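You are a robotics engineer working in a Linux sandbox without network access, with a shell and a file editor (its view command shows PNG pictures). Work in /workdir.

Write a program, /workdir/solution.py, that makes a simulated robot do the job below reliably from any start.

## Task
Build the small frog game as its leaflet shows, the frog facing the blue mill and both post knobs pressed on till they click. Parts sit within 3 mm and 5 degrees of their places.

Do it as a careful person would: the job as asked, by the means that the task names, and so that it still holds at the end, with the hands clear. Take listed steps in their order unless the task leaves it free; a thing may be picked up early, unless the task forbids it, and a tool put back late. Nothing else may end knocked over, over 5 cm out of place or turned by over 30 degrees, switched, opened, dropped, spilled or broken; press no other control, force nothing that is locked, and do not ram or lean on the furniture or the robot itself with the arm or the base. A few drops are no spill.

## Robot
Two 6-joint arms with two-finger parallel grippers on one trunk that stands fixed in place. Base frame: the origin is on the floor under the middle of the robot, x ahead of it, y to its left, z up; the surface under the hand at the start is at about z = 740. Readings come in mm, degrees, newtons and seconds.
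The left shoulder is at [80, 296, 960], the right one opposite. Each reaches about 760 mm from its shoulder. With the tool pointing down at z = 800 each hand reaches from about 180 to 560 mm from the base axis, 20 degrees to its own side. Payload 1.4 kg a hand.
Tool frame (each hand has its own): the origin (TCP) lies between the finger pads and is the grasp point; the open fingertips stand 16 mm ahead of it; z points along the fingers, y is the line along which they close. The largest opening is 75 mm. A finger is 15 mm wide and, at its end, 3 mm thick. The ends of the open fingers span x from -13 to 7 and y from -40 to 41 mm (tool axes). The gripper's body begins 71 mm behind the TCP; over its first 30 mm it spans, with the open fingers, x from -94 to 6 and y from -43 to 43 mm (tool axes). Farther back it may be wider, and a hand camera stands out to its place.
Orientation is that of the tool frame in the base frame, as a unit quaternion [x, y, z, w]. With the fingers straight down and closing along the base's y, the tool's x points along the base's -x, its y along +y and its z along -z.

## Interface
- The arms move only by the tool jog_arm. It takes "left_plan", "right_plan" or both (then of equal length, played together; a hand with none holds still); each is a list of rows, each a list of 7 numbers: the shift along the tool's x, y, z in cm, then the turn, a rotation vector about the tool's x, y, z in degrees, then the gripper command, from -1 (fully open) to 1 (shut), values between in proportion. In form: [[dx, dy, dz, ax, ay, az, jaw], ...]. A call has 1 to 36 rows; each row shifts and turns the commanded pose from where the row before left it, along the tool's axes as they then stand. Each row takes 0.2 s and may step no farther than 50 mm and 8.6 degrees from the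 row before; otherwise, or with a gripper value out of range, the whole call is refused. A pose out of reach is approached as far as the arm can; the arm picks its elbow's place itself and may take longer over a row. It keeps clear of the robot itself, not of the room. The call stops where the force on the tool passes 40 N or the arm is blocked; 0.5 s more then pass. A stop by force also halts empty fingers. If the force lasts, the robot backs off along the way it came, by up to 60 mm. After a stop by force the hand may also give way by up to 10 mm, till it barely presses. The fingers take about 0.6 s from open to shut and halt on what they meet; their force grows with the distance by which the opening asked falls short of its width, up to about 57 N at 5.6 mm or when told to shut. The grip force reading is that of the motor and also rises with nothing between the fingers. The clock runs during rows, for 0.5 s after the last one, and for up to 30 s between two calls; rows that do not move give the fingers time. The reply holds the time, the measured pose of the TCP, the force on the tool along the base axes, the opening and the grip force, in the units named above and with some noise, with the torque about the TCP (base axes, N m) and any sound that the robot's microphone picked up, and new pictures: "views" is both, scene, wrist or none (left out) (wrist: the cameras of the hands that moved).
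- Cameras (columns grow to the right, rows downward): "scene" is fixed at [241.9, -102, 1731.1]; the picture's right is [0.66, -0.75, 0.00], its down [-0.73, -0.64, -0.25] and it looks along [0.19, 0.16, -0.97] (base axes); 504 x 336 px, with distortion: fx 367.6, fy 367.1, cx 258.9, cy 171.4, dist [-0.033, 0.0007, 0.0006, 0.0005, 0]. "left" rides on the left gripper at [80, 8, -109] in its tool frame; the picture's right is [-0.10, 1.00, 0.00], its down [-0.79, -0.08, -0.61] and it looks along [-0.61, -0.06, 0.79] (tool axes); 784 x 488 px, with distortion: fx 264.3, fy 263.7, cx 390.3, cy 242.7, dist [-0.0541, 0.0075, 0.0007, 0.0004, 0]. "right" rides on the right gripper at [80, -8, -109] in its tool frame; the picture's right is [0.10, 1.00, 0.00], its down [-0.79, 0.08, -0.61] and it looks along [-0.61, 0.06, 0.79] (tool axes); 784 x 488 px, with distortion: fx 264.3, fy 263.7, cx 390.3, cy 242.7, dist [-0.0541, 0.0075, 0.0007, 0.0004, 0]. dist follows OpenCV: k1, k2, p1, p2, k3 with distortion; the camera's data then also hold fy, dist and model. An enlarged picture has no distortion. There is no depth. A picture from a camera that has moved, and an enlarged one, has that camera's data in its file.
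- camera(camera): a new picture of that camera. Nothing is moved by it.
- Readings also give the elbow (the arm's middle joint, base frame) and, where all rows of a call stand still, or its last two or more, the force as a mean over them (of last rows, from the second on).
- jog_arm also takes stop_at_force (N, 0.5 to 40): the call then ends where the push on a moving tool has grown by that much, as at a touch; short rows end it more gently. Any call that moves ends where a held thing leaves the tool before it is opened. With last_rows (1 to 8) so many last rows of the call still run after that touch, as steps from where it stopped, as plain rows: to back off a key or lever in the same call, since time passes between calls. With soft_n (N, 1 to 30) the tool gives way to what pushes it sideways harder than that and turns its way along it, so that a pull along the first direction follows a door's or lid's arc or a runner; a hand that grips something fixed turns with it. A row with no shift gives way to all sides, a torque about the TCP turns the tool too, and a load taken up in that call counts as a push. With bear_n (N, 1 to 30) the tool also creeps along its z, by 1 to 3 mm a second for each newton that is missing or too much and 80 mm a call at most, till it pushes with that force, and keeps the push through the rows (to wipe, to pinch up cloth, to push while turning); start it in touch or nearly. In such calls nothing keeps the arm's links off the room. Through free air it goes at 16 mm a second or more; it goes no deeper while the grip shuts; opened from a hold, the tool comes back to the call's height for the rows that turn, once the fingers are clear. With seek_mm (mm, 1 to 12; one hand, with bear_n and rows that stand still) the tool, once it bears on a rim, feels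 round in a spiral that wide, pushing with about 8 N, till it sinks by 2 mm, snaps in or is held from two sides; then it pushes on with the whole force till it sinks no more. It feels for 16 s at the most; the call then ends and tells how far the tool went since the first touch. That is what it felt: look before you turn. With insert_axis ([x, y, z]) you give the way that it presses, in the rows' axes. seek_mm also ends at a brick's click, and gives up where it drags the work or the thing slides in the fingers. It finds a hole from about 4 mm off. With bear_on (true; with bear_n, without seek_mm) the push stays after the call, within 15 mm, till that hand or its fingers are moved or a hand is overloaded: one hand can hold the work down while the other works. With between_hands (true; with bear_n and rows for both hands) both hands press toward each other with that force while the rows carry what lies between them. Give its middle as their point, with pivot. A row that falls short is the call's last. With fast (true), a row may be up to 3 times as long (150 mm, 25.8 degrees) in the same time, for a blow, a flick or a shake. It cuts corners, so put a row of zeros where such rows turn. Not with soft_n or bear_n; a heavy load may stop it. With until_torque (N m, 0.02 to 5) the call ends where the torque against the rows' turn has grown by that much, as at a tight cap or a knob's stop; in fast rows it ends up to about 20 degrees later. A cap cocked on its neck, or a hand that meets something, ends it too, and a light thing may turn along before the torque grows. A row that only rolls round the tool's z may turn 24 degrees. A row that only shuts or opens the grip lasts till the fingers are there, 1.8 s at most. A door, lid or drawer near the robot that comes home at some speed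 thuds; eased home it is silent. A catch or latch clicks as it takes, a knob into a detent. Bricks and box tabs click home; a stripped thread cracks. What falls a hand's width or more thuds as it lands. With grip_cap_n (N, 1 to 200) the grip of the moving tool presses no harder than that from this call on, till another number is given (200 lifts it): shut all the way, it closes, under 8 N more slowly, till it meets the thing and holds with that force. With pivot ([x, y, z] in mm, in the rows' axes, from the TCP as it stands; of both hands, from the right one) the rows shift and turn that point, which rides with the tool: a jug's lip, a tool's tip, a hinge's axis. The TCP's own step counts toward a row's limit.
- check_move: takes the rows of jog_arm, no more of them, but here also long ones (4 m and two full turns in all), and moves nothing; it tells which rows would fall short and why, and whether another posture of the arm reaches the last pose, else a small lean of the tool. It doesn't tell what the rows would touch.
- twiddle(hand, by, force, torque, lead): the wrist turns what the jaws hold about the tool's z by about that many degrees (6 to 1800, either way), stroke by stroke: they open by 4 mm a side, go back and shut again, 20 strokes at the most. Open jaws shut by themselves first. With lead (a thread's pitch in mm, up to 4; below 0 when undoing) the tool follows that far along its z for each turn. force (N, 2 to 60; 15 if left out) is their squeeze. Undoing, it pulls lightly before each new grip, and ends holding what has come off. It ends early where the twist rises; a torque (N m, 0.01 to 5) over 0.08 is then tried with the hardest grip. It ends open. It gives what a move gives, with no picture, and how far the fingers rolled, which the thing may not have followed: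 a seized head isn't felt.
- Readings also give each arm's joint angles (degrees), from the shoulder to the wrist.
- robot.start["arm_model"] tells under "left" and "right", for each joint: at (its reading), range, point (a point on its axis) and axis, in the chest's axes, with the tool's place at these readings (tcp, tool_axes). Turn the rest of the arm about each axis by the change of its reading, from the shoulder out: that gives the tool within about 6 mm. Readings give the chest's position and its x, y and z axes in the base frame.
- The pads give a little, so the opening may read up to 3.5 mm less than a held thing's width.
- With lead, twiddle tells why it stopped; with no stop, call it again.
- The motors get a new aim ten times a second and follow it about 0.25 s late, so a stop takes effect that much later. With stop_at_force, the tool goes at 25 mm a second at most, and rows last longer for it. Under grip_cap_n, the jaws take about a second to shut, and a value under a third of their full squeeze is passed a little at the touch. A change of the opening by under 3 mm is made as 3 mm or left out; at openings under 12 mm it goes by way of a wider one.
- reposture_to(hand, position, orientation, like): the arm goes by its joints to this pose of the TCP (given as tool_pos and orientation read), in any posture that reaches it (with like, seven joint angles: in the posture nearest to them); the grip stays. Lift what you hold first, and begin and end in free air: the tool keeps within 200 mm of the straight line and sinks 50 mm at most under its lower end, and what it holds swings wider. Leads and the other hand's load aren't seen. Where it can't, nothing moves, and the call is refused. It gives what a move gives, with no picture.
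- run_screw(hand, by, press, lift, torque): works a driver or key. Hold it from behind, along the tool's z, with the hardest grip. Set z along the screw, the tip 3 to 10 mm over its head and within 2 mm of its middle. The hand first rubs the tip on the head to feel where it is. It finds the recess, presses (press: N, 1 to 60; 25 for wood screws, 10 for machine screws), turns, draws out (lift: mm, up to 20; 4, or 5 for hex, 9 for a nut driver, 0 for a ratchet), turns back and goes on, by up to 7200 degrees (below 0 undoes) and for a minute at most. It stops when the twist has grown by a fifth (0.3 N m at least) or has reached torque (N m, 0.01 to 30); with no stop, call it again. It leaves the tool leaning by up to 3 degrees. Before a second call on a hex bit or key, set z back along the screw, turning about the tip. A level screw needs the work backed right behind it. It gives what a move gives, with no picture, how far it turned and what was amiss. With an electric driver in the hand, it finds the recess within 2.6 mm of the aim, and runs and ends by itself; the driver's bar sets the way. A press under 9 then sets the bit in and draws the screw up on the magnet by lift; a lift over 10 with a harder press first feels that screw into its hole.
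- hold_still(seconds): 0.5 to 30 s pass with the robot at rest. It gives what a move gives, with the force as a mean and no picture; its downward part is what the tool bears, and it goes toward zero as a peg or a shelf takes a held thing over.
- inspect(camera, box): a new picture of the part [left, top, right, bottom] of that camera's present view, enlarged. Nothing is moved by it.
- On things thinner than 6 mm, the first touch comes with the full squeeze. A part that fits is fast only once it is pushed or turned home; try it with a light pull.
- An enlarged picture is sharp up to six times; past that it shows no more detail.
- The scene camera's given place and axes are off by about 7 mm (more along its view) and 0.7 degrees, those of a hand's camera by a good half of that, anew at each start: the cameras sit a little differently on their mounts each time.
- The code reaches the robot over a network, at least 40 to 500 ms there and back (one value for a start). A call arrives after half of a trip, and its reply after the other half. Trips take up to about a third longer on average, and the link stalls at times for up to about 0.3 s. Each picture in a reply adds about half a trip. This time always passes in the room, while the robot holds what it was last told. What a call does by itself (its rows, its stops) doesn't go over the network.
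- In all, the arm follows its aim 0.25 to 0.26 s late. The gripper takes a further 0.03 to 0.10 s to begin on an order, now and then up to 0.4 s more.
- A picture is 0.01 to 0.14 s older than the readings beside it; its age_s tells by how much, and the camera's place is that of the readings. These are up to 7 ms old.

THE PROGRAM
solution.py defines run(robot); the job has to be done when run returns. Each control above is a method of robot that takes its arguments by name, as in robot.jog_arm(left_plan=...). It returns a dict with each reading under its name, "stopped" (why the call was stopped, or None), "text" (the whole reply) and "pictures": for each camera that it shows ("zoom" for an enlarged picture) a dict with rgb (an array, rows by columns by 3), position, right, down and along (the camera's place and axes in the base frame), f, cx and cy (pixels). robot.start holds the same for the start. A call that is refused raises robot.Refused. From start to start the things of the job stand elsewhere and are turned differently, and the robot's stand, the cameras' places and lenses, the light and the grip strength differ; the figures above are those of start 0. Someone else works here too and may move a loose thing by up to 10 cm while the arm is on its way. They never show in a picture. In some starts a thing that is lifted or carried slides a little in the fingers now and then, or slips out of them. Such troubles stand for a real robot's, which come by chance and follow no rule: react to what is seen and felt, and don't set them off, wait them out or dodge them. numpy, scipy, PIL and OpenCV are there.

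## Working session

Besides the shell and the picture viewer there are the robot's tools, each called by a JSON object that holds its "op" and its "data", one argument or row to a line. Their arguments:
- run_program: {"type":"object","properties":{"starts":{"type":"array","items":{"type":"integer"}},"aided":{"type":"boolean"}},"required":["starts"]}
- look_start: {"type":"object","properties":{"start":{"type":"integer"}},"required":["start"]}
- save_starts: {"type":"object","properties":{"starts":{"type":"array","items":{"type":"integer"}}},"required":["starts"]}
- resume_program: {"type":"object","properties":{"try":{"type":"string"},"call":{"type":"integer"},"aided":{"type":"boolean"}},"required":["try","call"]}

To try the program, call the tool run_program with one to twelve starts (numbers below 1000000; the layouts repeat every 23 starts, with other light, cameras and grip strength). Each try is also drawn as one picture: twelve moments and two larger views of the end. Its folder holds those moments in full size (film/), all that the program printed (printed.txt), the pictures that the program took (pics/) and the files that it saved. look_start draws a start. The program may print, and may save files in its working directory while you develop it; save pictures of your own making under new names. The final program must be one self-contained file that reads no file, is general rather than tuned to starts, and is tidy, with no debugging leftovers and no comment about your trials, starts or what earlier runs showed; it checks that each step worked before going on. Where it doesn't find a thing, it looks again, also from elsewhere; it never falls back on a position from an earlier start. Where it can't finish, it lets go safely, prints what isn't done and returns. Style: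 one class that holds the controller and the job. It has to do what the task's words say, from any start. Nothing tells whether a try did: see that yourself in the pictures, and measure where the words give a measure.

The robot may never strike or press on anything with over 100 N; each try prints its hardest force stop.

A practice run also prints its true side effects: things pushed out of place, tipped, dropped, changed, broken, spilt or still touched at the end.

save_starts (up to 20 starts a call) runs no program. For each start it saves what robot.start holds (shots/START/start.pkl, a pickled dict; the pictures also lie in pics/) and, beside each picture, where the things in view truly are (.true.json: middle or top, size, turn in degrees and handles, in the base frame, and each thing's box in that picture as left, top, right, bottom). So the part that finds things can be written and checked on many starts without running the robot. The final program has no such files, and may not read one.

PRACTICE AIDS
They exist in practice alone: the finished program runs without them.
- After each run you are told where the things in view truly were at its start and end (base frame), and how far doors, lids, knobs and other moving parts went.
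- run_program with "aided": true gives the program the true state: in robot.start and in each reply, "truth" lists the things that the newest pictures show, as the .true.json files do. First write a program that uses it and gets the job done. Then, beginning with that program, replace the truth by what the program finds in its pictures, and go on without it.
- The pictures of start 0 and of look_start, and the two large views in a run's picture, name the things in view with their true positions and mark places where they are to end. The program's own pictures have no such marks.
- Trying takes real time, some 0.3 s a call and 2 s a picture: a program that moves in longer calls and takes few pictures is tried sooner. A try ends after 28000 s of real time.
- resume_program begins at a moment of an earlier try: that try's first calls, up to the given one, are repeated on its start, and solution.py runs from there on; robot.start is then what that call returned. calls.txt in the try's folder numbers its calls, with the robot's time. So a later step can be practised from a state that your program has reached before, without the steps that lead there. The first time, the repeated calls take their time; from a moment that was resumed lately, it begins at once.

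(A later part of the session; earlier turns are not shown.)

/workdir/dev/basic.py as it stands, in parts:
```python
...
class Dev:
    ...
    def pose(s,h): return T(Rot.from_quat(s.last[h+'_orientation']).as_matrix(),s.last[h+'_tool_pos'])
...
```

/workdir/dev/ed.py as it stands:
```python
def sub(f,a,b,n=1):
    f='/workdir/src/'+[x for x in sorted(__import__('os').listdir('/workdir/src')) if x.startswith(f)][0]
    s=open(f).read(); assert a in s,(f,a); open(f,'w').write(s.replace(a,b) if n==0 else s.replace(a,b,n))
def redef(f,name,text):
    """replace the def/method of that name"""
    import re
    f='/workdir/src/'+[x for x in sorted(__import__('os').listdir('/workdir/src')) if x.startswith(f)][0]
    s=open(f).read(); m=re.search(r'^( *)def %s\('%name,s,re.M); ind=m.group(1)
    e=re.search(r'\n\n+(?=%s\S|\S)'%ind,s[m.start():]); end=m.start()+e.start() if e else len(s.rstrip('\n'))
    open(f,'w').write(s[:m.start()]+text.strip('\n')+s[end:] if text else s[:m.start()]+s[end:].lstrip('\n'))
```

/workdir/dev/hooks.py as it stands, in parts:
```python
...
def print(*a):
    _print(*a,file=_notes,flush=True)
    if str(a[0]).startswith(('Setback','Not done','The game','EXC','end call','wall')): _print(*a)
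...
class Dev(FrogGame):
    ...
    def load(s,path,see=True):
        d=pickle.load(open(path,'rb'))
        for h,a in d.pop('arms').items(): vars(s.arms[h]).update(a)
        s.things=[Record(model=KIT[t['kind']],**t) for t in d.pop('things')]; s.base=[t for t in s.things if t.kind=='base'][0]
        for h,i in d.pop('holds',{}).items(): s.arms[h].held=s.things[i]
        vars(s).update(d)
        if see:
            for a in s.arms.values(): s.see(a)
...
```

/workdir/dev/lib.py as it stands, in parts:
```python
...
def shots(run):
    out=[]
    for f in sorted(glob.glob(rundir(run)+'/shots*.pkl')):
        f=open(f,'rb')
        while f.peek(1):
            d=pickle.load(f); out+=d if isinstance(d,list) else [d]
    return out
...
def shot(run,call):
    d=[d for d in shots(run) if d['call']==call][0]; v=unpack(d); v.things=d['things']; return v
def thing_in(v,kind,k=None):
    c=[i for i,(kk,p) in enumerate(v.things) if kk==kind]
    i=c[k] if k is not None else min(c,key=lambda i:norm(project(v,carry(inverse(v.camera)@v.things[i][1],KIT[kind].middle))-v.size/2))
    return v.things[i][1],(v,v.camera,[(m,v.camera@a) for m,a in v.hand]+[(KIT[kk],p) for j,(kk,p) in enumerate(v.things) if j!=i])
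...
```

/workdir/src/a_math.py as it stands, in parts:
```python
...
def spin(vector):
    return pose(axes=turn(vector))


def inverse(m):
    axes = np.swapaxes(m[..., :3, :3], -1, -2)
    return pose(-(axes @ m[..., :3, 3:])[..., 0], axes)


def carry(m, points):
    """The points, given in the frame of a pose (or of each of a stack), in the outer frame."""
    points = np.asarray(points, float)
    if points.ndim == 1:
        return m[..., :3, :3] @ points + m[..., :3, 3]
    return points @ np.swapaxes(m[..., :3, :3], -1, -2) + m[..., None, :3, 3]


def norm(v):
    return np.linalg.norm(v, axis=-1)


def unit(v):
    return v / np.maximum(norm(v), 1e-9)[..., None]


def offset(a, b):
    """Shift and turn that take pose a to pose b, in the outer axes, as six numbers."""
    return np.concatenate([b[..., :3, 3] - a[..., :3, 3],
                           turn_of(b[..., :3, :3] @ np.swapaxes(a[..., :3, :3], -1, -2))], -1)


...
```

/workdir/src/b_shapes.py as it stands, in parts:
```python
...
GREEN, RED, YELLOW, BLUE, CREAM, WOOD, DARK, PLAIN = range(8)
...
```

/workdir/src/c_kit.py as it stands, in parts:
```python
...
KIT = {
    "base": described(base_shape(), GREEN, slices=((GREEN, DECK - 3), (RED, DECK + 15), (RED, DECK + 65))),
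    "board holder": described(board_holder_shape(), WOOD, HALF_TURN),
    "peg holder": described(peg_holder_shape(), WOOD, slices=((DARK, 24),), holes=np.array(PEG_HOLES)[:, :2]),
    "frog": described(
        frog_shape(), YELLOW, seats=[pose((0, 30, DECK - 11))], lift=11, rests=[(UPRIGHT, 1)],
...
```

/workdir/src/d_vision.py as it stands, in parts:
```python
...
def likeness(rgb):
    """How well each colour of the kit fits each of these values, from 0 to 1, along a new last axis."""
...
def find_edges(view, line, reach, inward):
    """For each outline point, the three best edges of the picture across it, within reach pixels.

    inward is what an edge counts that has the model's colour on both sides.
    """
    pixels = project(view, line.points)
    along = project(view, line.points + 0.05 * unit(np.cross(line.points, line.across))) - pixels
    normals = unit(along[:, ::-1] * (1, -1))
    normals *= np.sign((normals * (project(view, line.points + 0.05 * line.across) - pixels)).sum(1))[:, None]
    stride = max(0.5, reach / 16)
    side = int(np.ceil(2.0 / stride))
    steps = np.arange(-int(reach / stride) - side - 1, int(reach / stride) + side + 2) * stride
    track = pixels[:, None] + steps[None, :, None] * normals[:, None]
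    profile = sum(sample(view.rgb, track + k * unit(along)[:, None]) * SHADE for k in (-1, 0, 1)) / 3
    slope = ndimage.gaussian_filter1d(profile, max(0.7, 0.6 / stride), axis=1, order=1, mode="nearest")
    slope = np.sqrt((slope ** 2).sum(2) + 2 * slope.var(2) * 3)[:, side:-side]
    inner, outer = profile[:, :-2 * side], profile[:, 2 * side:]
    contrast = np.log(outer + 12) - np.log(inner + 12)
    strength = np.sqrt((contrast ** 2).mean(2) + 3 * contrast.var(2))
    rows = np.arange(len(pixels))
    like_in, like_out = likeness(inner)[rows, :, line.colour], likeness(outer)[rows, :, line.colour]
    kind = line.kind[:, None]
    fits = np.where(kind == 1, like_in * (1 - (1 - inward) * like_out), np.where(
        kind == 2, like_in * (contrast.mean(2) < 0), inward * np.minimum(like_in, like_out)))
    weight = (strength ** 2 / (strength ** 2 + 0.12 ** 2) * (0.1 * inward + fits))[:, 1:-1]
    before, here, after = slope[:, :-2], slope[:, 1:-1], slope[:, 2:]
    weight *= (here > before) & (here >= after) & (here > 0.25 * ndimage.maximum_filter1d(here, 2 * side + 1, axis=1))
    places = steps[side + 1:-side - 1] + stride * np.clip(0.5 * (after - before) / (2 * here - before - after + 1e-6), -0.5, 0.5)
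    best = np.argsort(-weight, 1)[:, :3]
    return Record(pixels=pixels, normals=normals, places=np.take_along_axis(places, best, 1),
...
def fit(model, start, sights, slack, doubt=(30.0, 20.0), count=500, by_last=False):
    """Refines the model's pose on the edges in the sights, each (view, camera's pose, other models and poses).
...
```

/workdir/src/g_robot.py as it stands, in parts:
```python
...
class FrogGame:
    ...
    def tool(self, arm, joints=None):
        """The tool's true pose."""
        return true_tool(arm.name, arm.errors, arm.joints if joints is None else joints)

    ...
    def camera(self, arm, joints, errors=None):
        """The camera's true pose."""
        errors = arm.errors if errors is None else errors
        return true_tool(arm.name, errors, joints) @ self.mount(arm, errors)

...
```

```bash
cd /workdir && export OMP_NUM_THREADS=1; cat > /tmp/ed9.py <<'E'
exec(open('/workdir/dev/ed.py').read())
sub('d','''    like_in, like_out = likeness(inner)[rows, :, line.colour], likeness(outer)[rows, :, line.colour]
''','''    like_in = likeness(inner)
    like_in[..., CREAM] = np.maximum(like_in[..., CREAM], inward * (1 - like_in[..., :CREAM].max(-1)))
    like_in, like_out = like_in[rows, :, line.colour], likeness(outer)[rows, :, line.colour]
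''')
sub('d',"inward is what an edge counts that has the model's colour on both sides.","inward is what an edge counts that has the model's colour on both sides, or a dull colour for cream in the shade.")
E
cat > dev/t58.py <<'E'
# exhaustive in-hand search against the logged pose
exec(open('dev/lib.py').read())
kinds=sys.argv[1].split(',')
for run in sys.argv[2:]:
    S=shots(run); last=-9
    for i,d in enumerate(S[:-1]):
        if d['held'] in kinds and d['dist'] is None and not(S[i-1]['held'] and S[i-2]['held'] and S[i-3]['held']):
            kind=d['held']; m=KIT[kind]; v=shot(run,d['call']); tool=v.camera@v.hand[0][1]
            c=[j for j,(k,p) in enumerate(v.things) if k==kind]; k=int(np.argmin([norm(carry(v.things[j][1],m.middle)-tool[:3,3]) for j in c]))
            at,s=thing_in(v,kind,k)
            if not S[i-1]['held']: continue
            axes=block_diag(tool[:3,:3],tool[:3,:3]); doubt=axes@np.diag(np.array([2.5,1.2,2.5,2.5,4,2.5])**-2)@axes.T
            r0=fit(m,at,[s],3,doubt,900,True); grip=inverse(tool)@at; mid=pose(carry(grip,m.middle)); ray=unit(mid[:3,3]-(inverse(tool)@v.camera)[:3,3])
            R=[(fit(m,tool@pose(z*ray)@mid@spin(a*Y)@inverse(mid)@grip,[s],3,doubt,900,True),a,z) for a in (-14,-7,0,7,14) for z in (-5,0,5)]
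            r,a,z=max(R,key=lambda x:x[0].score*x[0].share)
            print(run[-7:],d['call'],kind,'gap%.0f'%d['gap'],'%d %.2f -> %d %.2f'%(r0.score,r0.share,r.score,r.share),a,z,offset(inverse(tool)@r0.pose@pose(m.middle),inverse(tool)@r.pose@pose(m.middle)).round(1))
E
R="037_start2 036_start1 037_start21 037_start4 037_start10 037_start13"; python3 dev/t58.py bridge,sun $R > /tmp/o1 & python3 dev/t58.py knob $R > /tmp/o2; wait; python3 /tmp/ed9.py; python3 dev/t58.py knob $R > /tmp/o3; cat /tmp/o1; paste /tmp/o2 <(cut -d' ' -f5- /tmp/o3); python3 -c "
import pickle; s=pickle.load(open('/workdir/shots/0/start.pkl','rb')); m=s['arm_model']['left']; print([(j['at'],j['range']) for j in m['joints']] if 'joints' in m else m)"
```

```text
_start2 173 bridge gap11 231 0.79 -> 231 0.79 0 0 [-0.  0.  0. -0. -0.  0.]
_start2 201 bridge gap45 311 0.88 -> 311 0.88 0 0 [ 0. -0.  0. -0. -0. -0.]
_start2 265 bridge gap45 310 0.48 -> 310 0.48 0 0 [-0. -0. -0. -0.  0. -0.]
_start2 285 bridge gap11 236 0.79 -> 236 0.79 0 0 [-0. -0.  0.  0.  0. -0.]
_start1 149 bridge gap11 192 0.73 -> 192 0.73 0 0 [-0.  0.  0.  0.  0.  0.]
_start1 179 bridge gap45 206 0.42 -> 372 0.77 -7 5 [-0.3  0.1  1.5 -0.6 -4.2 -0.5]
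_start1 215 bridge gap45 218 0.40 -> 262 0.49 -7 0 [ 0.2  0.   0.  -0.1 -6.4 -0.3]
_start1 236 bridge gap11 151 0.54 -> 202 0.72 -7 0 [-0.2  0.1 -0.2 -0.4 -5.5 -0.1]
_start1 533 sun gap9 91 0.59 -> 117 0.59 7 -5 [ 3.  -0.2 -3.8 -0.5  6.8 -0.5]
start21 156 bridge gap45 250 0.71 -> 250 0.71 0 0 [-0.  0.  0.  0. -0. -0.]
start21 180 bridge gap12 222 0.65 -> 222 0.65 0 0 [-0. -0.  0. -0. -0.  0.]
start21 209 bridge gap12 209 0.52 -> 209 0.52 0 0 [-0. -0.  0.  0.  0. -0.]
start21 236 bridge gap11 163 0.45 -> 215 0.58 0 5 [-1.4  0.3  4.4  0.2  0.9  0.5]
_start4 150 bridge gap11 199 0.71 -> 258 0.66 0 5 [-1.1  0.4  2.3  0.2  0.3 -0.8]
_start4 176 bridge gap45 300 0.64 -> 300 0.64 0 0 [-0.  0.  0.  0. -0.  0.]
_start4 200 bridge gap11 204 0.65 -> 204 0.65 0 0 [ 0.  0. -0. -0.  0. -0.]
_start4 487 sun gap38 164 0.52 -> 171 0.54 -7 5 [-1.7  0.3  5.5 -0.9 -8.   0.3]
start10 140 bridge gap12 204 0.51 -> 208 0.52 0 -5 [ 1.5 -0.2 -3.7 -0.1 -0.4 -0.2]
start10 165 bridge gap11 205 0.70 -> 205 0.70 0 0 [-0.  0.  0.  0. -0.  0.]
start10 469 sun gap9 127 0.63 -> 155 0.60 14 0 [ 0.4  0.  -0.2 -0.  10.9  0.2]
start13 145 bridge gap12 232 0.59 -> 233 0.59 0 -5 [ 1.6 -0.1 -3.6  0.1 -0.2  0. ]
start13 175 bridge gap12 271 0.65 -> 271 0.65 0 0 [-0.  0.  0.  0.  0. -0.]
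start13 418 sun gap9 205 0.72 -> 205 0.72 0 0 [ 0.  0. -0. -0.  0. -0.]
_start2 506 knob gap21 189 0.51 -> 198 0.51 0 5 [-1.9 -0.2  2.8 -0.1  2.1 -0.2]	223 0.60 -> 223 0.60 0 0 [-0.  0.  0. -0.  0.  0.]
_start2 541 knob gap19 36 0.23 -> 83 0.47 7 5 [-2.7 -0.4  5.6  0.4  5.6  0.2]	35 0.22 -> 86 0.49 7 5 [-2.7 -0.4  5.5  0.4  5.6  0.2]
_start1 421 knob gap21 159 0.40 -> 159 0.40 0 0 [-0. -0.  0.  0. -0. -0.]	161 0.40 -> 161 0.40 0 0 [-0. -0.  0.  0.  0.  0.]
_start1 458 knob gap21 110 0.51 -> 125 0.60 7 0 [0.1 0.1 0.1 0.3 4.7 0.4]	143 0.68 -> 143 0.68 0 0 [-0. -0.  0. -0.  0.  0.]
_start1 484 knob gap21 181 0.46 -> 192 0.54 0 -5 [ 2.3 -0.2 -3.1 -0.1 -2.5  0.1]	197 0.51 -> 196 0.55 0 -5 [ 2.3 -0.2 -3.1 -0.2 -2.5  0.1]
_start4 388 knob gap21 88 0.45 -> 111 0.49 7 0 [0.1 0.  0.1 0.4 3.9 0.3]	150 0.78 -> 167 0.74 7 0 [ 0.3  0.  -0.2  0.5  3.9  0.3]
_start4 441 knob gap21 166 0.42 -> 166 0.42 0 0 [-0.  0.  0. -0. -0. -0.]	192 0.48 -> 192 0.48 0 0 [ 0.  0. -0. -0. -0.  0.]
start10 399 knob gap21 204 0.52 -> 215 0.57 0 -5 [ 1.9 -0.2 -3.  -0.3 -2.3  0.1]	217 0.56 -> 230 0.61 0 -5 [ 1.9 -0.2 -3.  -0.2 -2.3  0.1]
start10 428 knob gap21 156 0.37 -> 156 0.37 0 0 [ 0.  0. -0. -0.  0.  0.]	183 0.43 -> 183 0.43 0 0 [-0. -0.  0.  0.  0. -0.]
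start13 337 knob gap21 84 0.37 -> 108 0.44 7 0 [-0.2 -0.2 -0.2 -0.7  1.3 -0.4]	135 0.58 -> 151 0.61 7 0 [-0.1 -0.1  0.1 -0.2  0.4 -0.2]
start13 375 knob gap21 183 0.45 -> 198 0.48 0 -5 [ 1.4  0.2 -2.5  0.1 -0.4  0.1]	186 0.46 -> 200 0.49 0 -5 [ 1.4  0.2 -2.5  0.1 -0.4  0.1]
{'at': [10.16, 5.11, 0.0, 98.66, 76.2, 90.04, 10.23], 'range': [[-148.0, 173.0], [-88.0, 118.0], [0.0, 0.0], [2.0, 175.0], [-88.0, 88.0], [2.0, 178.0], [-118.0, 118.0]], 'point': [[60.0, 300.0, -40.9], [79.7, 296.4, 0.0], [79.7, 296.4, 0.0], [102.8, 292.3, 262.9], [351.1, 247.8, 262.9], [390.0, 240.8, 188.9], [351.2, 247.8, 153.6]], 'axis': [[0.0, 0.0, -1.0], [0.1765, 0.9843, 0.0], [0.0, 0.0, 0.0], [0.1765, 0.9843, 0.0], [0.1765, 0.9843, 0.0], [0.9843, -0.1765, 0.0003], [-0.0004, -0.0006, 1.0]], 'slides': [False, False, False, False, False, False, False], 'tcp': [307.2, 247.8, 22.6], 'tool_axes': [[-1.0, -0.0011, -0.0004], [-0.0011, 1.0, 0.0006], [0.0004, 0.0006, -1.0]]}
```

```bash
cd /workdir && wc src/*.py && cat build.sh && cat dev/ed.py && cat src/a_math.py src/c_kit.py
```

```text
    95    397   2911 src/a_math.py
   173   1154   9509 src/b_shapes.py
   224   1780  12203 src/c_kit.py
   180   1477  10794 src/d_vision.py
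   116    915   6290 src/e_arm.py
   239   1735  13347 src/f_find.py
   443   2797  24513 src/g_robot.py
   134    968   8385 src/h_map.py
   175   1321  11314 src/i_plan.py
   319   2260  18672 src/j_hands.py
   104    526   4904 src/k_job.py
     2      3     44 src/l_run.py
  2204  15333 122886 total
#!/bin/bash
# usage: build.sh [dev tail file]
cd /workdir; python3 - "$@" <<'P'
import sys,glob
parts=[open(f).read().strip('\n') for f in sorted(glob.glob('src/*.py'))+sys.argv[1:]]
out=parts[0]
for p in parts[1:]: out+=('\n\n' if p.startswith('    ') else '\n\n\n')+p
open('solution.py','w').write(out+'\n')
P
def sub(f,a,b,n=1):
    f='/workdir/src/'+[x for x in sorted(__import__('os').listdir('/workdir/src')) if x.startswith(f)][0]
    s=open(f).read(); assert a in s,(f,a); open(f,'w').write(s.replace(a,b) if n==0 else s.replace(a,b,n))
def redef(f,name,text):
    """replace the def/method of that name"""
    import re
    f='/workdir/src/'+[x for x in sorted(__import__('os').listdir('/workdir/src')) if x.startswith(f)][0]
    s=open(f).read(); m=re.search(r'^( *)def %s\('%name,s,re.M); ind=m.group(1)
    e=re.search(r'\n\n+(?=%s\S|\S)'%ind,s[m.start():]); end=m.start()+e.start() if e else len(s.rstrip('\n'))
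    open(f,'w').write(s[:m.start()]+text.strip('\n')+s[end:] if text else s[:m.start()]+s[end:].lstrip('\n'))
"""Builds the small frog game in the leaflet's order.

Every part and the game's base are described by a model made of convex pieces. The hand cameras
fit these models to the edges in their pictures, which tells where the hand, the part in it and the
part's seat truly are. Lengths are in mm and angles in degrees; a pose is a 4 x 4 matrix.
"""
import functools
import itertools
from types import SimpleNamespace as Record

import cv2
import numpy as np
from scipy import ndimage
from scipy.linalg import block_diag
from scipy.optimize import least_squares
from scipy.spatial import ConvexHull
from scipy.spatial.transform import Rotation

X, Y, Z = np.eye(3)


# ---------------------------------------------------------------- poses

def turn(vector):
    """Rotation matrix (or a stack of them) of a rotation vector in degrees."""
    return Rotation.from_rotvec(np.array(vector, float), degrees=True).as_matrix()


def turn_of(matrix):
    """Rotation vector in degrees of a rotation matrix or a pose."""
    axes = matrix[..., :3, :3]
    return Rotation.from_matrix(np.array(axes).reshape(-1, 3, 3)).as_rotvec(degrees=True).reshape(axes.shape[:-1])


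def pose(place=(0, 0, 0), axes=np.eye(3)):
    out = np.zeros(np.broadcast_shapes(np.shape(place)[:-1], np.shape(axes)[:-2]) + (4, 4))
    out[..., :3, :3], out[..., :3, 3], out[..., 3, 3] = axes, place, 1
    return out


def spin(vector):
    return pose(axes=turn(vector))


def inverse(m):
    axes = np.swapaxes(m[..., :3, :3], -1, -2)
    return pose(-(axes @ m[..., :3, 3:])[..., 0], axes)


def carry(m, points):
    """The points, given in the frame of a pose (or of each of a stack), in the outer frame."""
    points = np.asarray(points, float)
    if points.ndim == 1:
        return m[..., :3, :3] @ points + m[..., :3, 3]
    return points @ np.swapaxes(m[..., :3, :3], -1, -2) + m[..., None, :3, 3]


def norm(v):
    return np.linalg.norm(v, axis=-1)


def unit(v):
    return v / np.maximum(norm(v), 1e-9)[..., None]


def offset(a, b):
    """Shift and turn that take pose a to pose b, in the outer axes, as six numbers."""
    return np.concatenate([b[..., :3, 3] - a[..., :3, 3],
                           turn_of(b[..., :3, :3] @ np.swapaxes(a[..., :3, :3], -1, -2))], -1)


def moved(m, step):
    """The pose after a shift and a turn about its own origin, both in the outer axes."""
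    step = np.asarray(step, float)
    return pose(m[..., :3, 3] + step[..., :3], turn(step[..., 3:]) @ m[..., :3, :3])


def apart(a, b):
    """Distance and angle between two poses."""
    step = offset(a, b)
    return norm(step[..., :3]), norm(step[..., 3:])


def between(a, b, shares):
    return moved(a, np.asarray(shares)[..., None] * offset(a, b))


def raised(m, height):
    return pose(height * Z) @ m



def heading(m):
    """The angle of the pose's x axis about the vertical."""
    return np.degrees(np.arctan2(m[1, 0], m[0, 0]))
# ---------------------------------------------------------------- the kit
# A model stands on z = 0. The base's x runs along its width and its tall posts are at +y.

TABLE, DECK, RAIL = 740.0, 44.0, 134.0
HALF_TURN = [np.eye(4), spin(180 * Z)]
PEG_HOLES = [(0, 5, 15.2), (0, 75, 11.2)] + [(x, y, 9.2) for x in (-17, 17) for y in (-98, -53)]
ROUND_HOLES = ((0, -50), (-58, 30), (58, 30))
SLOTS = [pose((0, y, 10)) for y in (-38, 0, 38)]


def peg(x, half, top):
    return convex([(x + a * w, b * w, z) for a in (-1, 1) for b in (-1, 1)
                   for w, z in ((half - 1.9, 0), (half, 2), (half, top))], YELLOW)


def slot_wall(middle, side, gap, width, top):
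    """Section of one wall of a slot in the base, with its lead-in at the top."""
    return [(middle + side * a, z) for a, z in
            ((gap, DECK), (gap + width, DECK), (gap + width, top), (gap + 2, top), (gap, top - 3))]


def base_shape():
    pieces = [block((-110, 110), (-95, 95), (30, DECK), GREEN, 0.2), block((-110, 110), (-87, 95), (0, 30), RED, 0.5),
              block((-102, 102), (-95, -87), (0, 14), RED, 0.5)]
    rims = [rim(square(0, 30, 15.1), DECK, GREEN)] + [rim(ring(15.1, 24) + hole, DECK, GREEN) for hole in ROUND_HOLES]
    for s in (-1, 1):
        pieces += [block((s * 88, s * 110), (-95, -73), (DECK, DECK + 30), RED, 0.8),
                   block((s * 88, s * 110), (73, 95), (DECK, RAIL), RED, 0.8),
                   lathe([(4, RAIL), (4, 154), (1.5, 157)], 2, (s * 99, 84), WOOD, 16)]
        for t in (-1, 1):
            pieces += [prism(slot_wall(s * 99, t, 4.5, 5, DECK + 30), 1, (-73, -65), RED),
                       prism(slot_wall(s * 99, t, 4.5, 5, DECK + 30), 1, (65, 73), RED),
                       prism(slot_wall(84, t, 4.5, 5, DECK + 86), 0, (s * 80, s * 88), RED),
                       prism(slot_wall(-50, t, 3, 5, DECK + 29), 0, (s * 19, s * 23), YELLOW)]
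        rims += [rim(square(s * x, -50, 9.1), DECK, GREEN) for x in (41, 75)]
    return shape(pieces, rims)


def frog_shape():
    body = lathe([(14, 11.5), (20, 17), (21.3, 24), (20.7, 31), (17.7, 36.5), (11, 40.6), (3, 42.5)], 2, (0, 0.2), YELLOW, 24)
    pieces = [peg(0, 7, 16), convex(body.points * (1, 1.05, 1), YELLOW),
              block((-15.9, 15.9), (-32.9, -9), (20.3, 24.6), YELLOW, 1.4),
              block((-15.9, 15.9), (0, 25.9), (-2.6, 2.6), YELLOW, 1.4, pose((0, -32, 44.9), turn(-19 * X))),
              block((-12.9, 12.9), (-23.7, -12), (25.2, 38.2), PLAIN, 1.5)]
    for s in (-1, 1):
        pieces += [oval((s * 19, 8, 19.1), (6.5, 14.9, 9.2), YELLOW), oval((s * 16, -20, 15.1), (4.9, 7.9, 4), YELLOW),
                   oval((s * 10, -16, 46.7), (5.3, 5.3, 5.3), YELLOW)]
    return shape(pieces, spacing=3)


def mill_shape():
    return shape([lathe([(2.2, -27), (2.5, -26.7), (2.5, 26.7), (2.2, 27)], 0, (0, 12.7), PLAIN, 12)]
                 + [block((-17.5, 17.5), (-17, 17), (-1, 1), BLUE, 0.2, pose(12.7 * Z, turn(a * X))) for a in (45, -45)], spacing=3)


def bridge_shape():
    return shape([block((-23, 23), (-6, 6), (31.5, 40), YELLOW, 2)] + [peg(x, 4, 11.4) for x in (-17, 17)]
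                 + [block((x - 6, x + 6), (-6, 6), (11.4, 31.5), YELLOW, 0.6) for x in (-17, 17)], spacing=3)


def sun_shape():
    return shape([peg(0, 5, 11.4), block((-9, 9), (-6, 6), (11.4, 15.5), YELLOW, 0.8),
                  lathe([(18.7, -5.1), (20, -3.9), (20, 3.9), (18.7, 5.1)], 1, (0, 32.9), YELLOW, 24)], spacing=3)


def knob_shape():
    return shape([lathe([(10.7, 0), (10.7, 12)], 2, (0, 0), CREAM, 24),
                  lathe([(10.5, 12), (11.5, 15.6), (8.2, 23.1), (2, 26)], 2, (0, 0), CREAM, 24)], spacing=3)


def rail_shape():
    return shape([block((-112, 112), (-12, 12), (0, 13), GREEN, 0.2)],
                 [rim(outline, 13, GREEN) for outline in (square(0, 0, 11), ring(4.6, 16) + (99, 0), ring(4.6, 16) - (99, 0))], 5)


def board_holder_shape():
    return shape([block((-75, 75), (-52.5, 52.5), (0, 10), WOOD, 0.8)]
                 + [block((x - 7.7, x + 7.7), (y + s * 5, y + s * 11.5), (10, 28), WOOD, 0.5)
                    for x in (-45.3, 45.3) for y in (-38, 0, 38) for s in (-1, 1)], spacing=10)


def peg_holder_shape():
    return shape([block((-30, 30), (-115, 95), (0, 24), WOOD, 0.2), block((-30, 30), (95, 115), (0, 11), WOOD, 0.2)],
                 [rim(square(*hole), 24, WOOD) for hole in PEG_HOLES], 10)


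def described(model, colour, same=(np.eye(4),), **more):
    """The model with its main colour, the turns that leave it looking the same, and what else is known of it."""
    vars(model).update(colour_of=colour, same=np.array(same), **more)
    return model


# slices: level cuts, each (colour, z), by which it is searched for.
# seats: the part's poses on the base. lift: how far above its seat it first meets the base.
# pinches: where it may be gripped, each (middle, closing axis, width, what that grip costs).
# rests: turns from upright in which it may be put on the table, each with a cost.
UPRIGHT = 0 * Z
KIT = {
    "base": described(base_shape(), GREEN, slices=((GREEN, DECK - 3), (RED, DECK + 15), (RED, DECK + 65))),
    "board holder": described(board_holder_shape(), WOOD, HALF_TURN),
    "peg holder": described(peg_holder_shape(), WOOD, slices=((DARK, 24),), holes=np.array(PEG_HOLES)[:, :2]),
    "frog": described(
        frog_shape(), YELLOW, seats=[pose((0, 30, DECK - 11))], lift=11, rests=[(UPRIGHT, 1)],
        pinches=[((0, -15, 37), X, 38.5, 0), ((0, -4, 38), X, 38.5, 0.4), ((0, 8, 20), X, 51.2, 1), ((0, -5.2, 23), Y, 55.6, 2)]),
    "mill": described(
        mill_shape(), BLUE, [half @ pose(12.7 * Z) @ spin(a * X) @ pose(-12.7 * Z) for half in HALF_TURN for a in (0, 90, 180, 270)],
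        seats=[pose((0, -50, DECK + 22.5 - 12.7))], lift=9, rests=[(UPRIGHT, 0)],
        pinches=[((0, 0, 12.7), X, 54, 0), ((0, 0, 24), Y, 25.4, 0.8)]),
    "bridge": described(
        bridge_shape(), YELLOW, HALF_TURN, seats=[pose((x, -50, DECK - 11.4)) for x in (58, -58)], lift=11.4,
        rests=[(UPRIGHT, 2), (90 * X, 0), (180 * X, 0.7), (90 * Y, 1.5)],
        pinches=[((0, 0, 35), Y, 12, 0), ((16, 0, 30), Y, 12, 0.3), ((0, 0, 30), X, 46, 0.2), ((0, 3, 30), X, 46, 0.5),
                 ((17, 0, 19), X, 12, 0.8), ((0, 0, 35.7), Z, 8.5, 0.8)]),
    "side board": described(
        shape([prism([(-72, 0), (72, 0), (72, 70), (42, 70), (-72, 30)], 1, (-4, 4), RED, 0.2)], spacing=5), RED,
        seats=[pose((x, 0, DECK), turn(90 * Z)) for x in (99, -99)], lift=30, rests=[(UPRIGHT, 1)],
        pinches=[((x, 0, min(45 + 0.35 * x, 58)), Y, 8, abs(x - 10) / 60) for x in (-45, -25, -5, 15, 35, 55)]),
    "back board": described(
        shape([block((-87, 87), (-4, 4), (0, 89), CREAM, 0.5)], spacing=5), CREAM, HALF_TURN,
        seats=[pose((0, 84, DECK))], lift=90, rests=[(UPRIGHT, 1.5)],
        pinches=[((x, 0, 78), Y, 8, abs(x) / 60) for x in (0, 25, 45, 60, 72)]),
    "rail": described(
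        rail_shape(), GREEN, HALF_TURN, slices=((GREEN, 10),), seats=[pose((0, 84, RAIL))], lift=23, rests=[(UPRIGHT, 0)],
        pinches=[((x, 0, 8), Y, 24, abs(x) / 45) for x in (0, 25, 50, 75)]),
    "knob": described(
        knob_shape(), CREAM, [spin(a * Z) for a in range(0, 360, 20)], seats=[pose((x, 84, RAIL + 13)) for x in (99, -99)], lift=10,
        rests=[(UPRIGHT, 0), (90 * X, 9)], pinches=[((0, 0, 14), X, 23, 0)]),
    "sun": described(
        sun_shape(), YELLOW, HALF_TURN, seats=[pose((0, 84, RAIL + 13 - 11.4))], lift=11.4, rests=[(UPRIGHT, 2), (92 * X, 0.3)],
        pinches=[((0, 0, 37), Y, 10.2, 0), ((0, 0, 6), X, 10, 1.5)]
        + [((0, 0, 32.9), turn(a * Y) @ X, 40, 0.3 + abs(a) / 50) for a in range(0, 46, 15)]),
}
BOARDS = described(together([(KIT[kind], slot) for kind, slot in zip(("side board", "side board", "back board"), SLOTS)]),
                   RED, slices=((RED, 36), (RED, 60), (CREAM, 92)))
ORDER = ("frog", "mill", "bridge", "bridge", "side board", "side board", "back board", "rail", "knob", "knob", "sun")


@functools.lru_cache(None)
def assembly(seated):
    """The base with these parts on it, each (kind, number of its seat)."""
    return together([(KIT["base"], np.eye(4))] + [(KIT[kind], KIT[kind].seats[k]) for kind, k in seated])


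# ---------------------------------------------------------------- the gripper, in the tool's frame

WIDEST = 75.1
BACK = pose((0, 0, -28))        # from a grip to where the hand starts its approach
FINGER = ((15.5, (-5, 5.5), (0, 2.3)), (-12, (-26, 6.5), (0, 7)), (-52, (-70, 6.5), (4, 23.5)), (-68, (-94, 6.5), (5, 24)))


def fingers(gap, sections=FINGER):
    return [piece for s in (-1, 1) for piece in loft([(z, xs, s * (gap / 2 + np.array(ys))) for z, xs, ys in sections], DARK)]


@functools.lru_cache(None)
def gripper(gap):
    """What the gripper hides from its camera."""
    return shape(fingers(gap) + [block((-100, 14), (-62, 62), (-66, -170), DARK)])


@functools.lru_cache(None)
def hand_balls(gap):
    """Points on the fingers and balls round the rest of the hand, as rows of x, y, z and radius."""
    near, far = skin_of(fingers(gap, FINGER[:2]), 4.5), skin_of(fingers(gap, FINGER[1:]), 9)
    body = [(x, y, -85, 18) for x in np.linspace(-80, -8, 5) for y in np.linspace(-30, 30, 4)]
    body += [(-44, 0, z, 36) for z in (-115, -140)] + [(-44, 0, -175, 50)]
    body += [(x, 0, -122, 12) for x in (0, 20, 40, 60)] + [(84, y, -113, 15) for y in (-7, 7)]
    return np.vstack([np.c_[near, np.zeros(len(near))], np.c_[far, np.ones(len(far))], body])


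def hand_at(tools, gap, load=None):
    """The balls of the hand, and the points of its load, at these tool poses."""
    balls = hand_balls(round(gap))
    if load is not None:
        balls = np.vstack([balls, np.c_[load, np.zeros(len(load))]])
    points = carry(tools, balls[:, :3])
    return np.concatenate([points, np.broadcast_to(balls[:, 3:], points.shape[:-1] + (1,))], -1)


def opening_for(width):
    return min(width + 15, WIDEST)


def hand_clears(model, tools, gap):
    """The room between the hand and the model at each tool pose, given in the model's frame."""
    balls = hand_at(tools, gap)
    return (distance_to(model, balls[..., :3]) - balls[..., 3]).min(-1)


def joined(*tables):
    """Tables of equal columns, one after the other."""
    return Record(**{key: np.concatenate([vars(table)[key] for table in tables]) for key in vars(tables[0])})


def rows_of(table, which):
    return Record(**{key: column[which] for key, column in vars(table).items()})


@functools.lru_cache(None)
def grips_of(kind, askew=False):
    """The grips of a part: tool poses in its frame, of those that look the same one each, with widths and costs.

    Grips that are askew do not meet the part's faces squarely; they serve to fetch it from a tight place.
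    """
    model, tables = KIT[kind], []
    twists = [(a, 0, b) for a in (-26, -13, 0, 13, 26) for b in (-36, -24, -12, 0, 12, 24, 36) if a or b] if askew else [0 * Z]
    for middle, axis, width, cost in model.pinches:
        poses, costs = [], []
        for angle, flip, (depth, more) in itertools.product(range(0, 360, 8), (1, -1), ((12.5, 0.9), (9, 0.3), (4, 0))):
            along = turn(angle * axis) @ unit(np.cross(axis, np.cross(axis, Y if axis is Z else Z)))
            tool = pose(middle - depth * along, np.c_[np.cross(flip * axis, along), flip * axis, along])
            if not poses or np.abs((model.same @ tool)[:, None] - poses).max((2, 3)).min() > 0.01:
                if hand_clears(model, tool, width + 3) > 0.3:
                    poses.append(tool)
                    costs.append((cost + more, depth))
        costs, depths = np.transpose(costs)
        for twist in twists:
            about = pose(depths[:, None] * Z)
            tools = poses @ about @ spin(twist) @ inverse(about)
            wide = min(width + norm(twist) // 12 * 6, WIDEST - 9)
            good = np.minimum(hand_clears(model, tools, opening_for(wide)), hand_clears(model, tools @ BACK, opening_for(wide))) > 3
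            tables.append(rows_of(Record(pose=tools, width=np.full(len(tools), wide), depth=depths, cost=costs + norm(twist) / 12,
                                         square=np.full(len(tools), not askew)), good))
    return joined(*tables)
```

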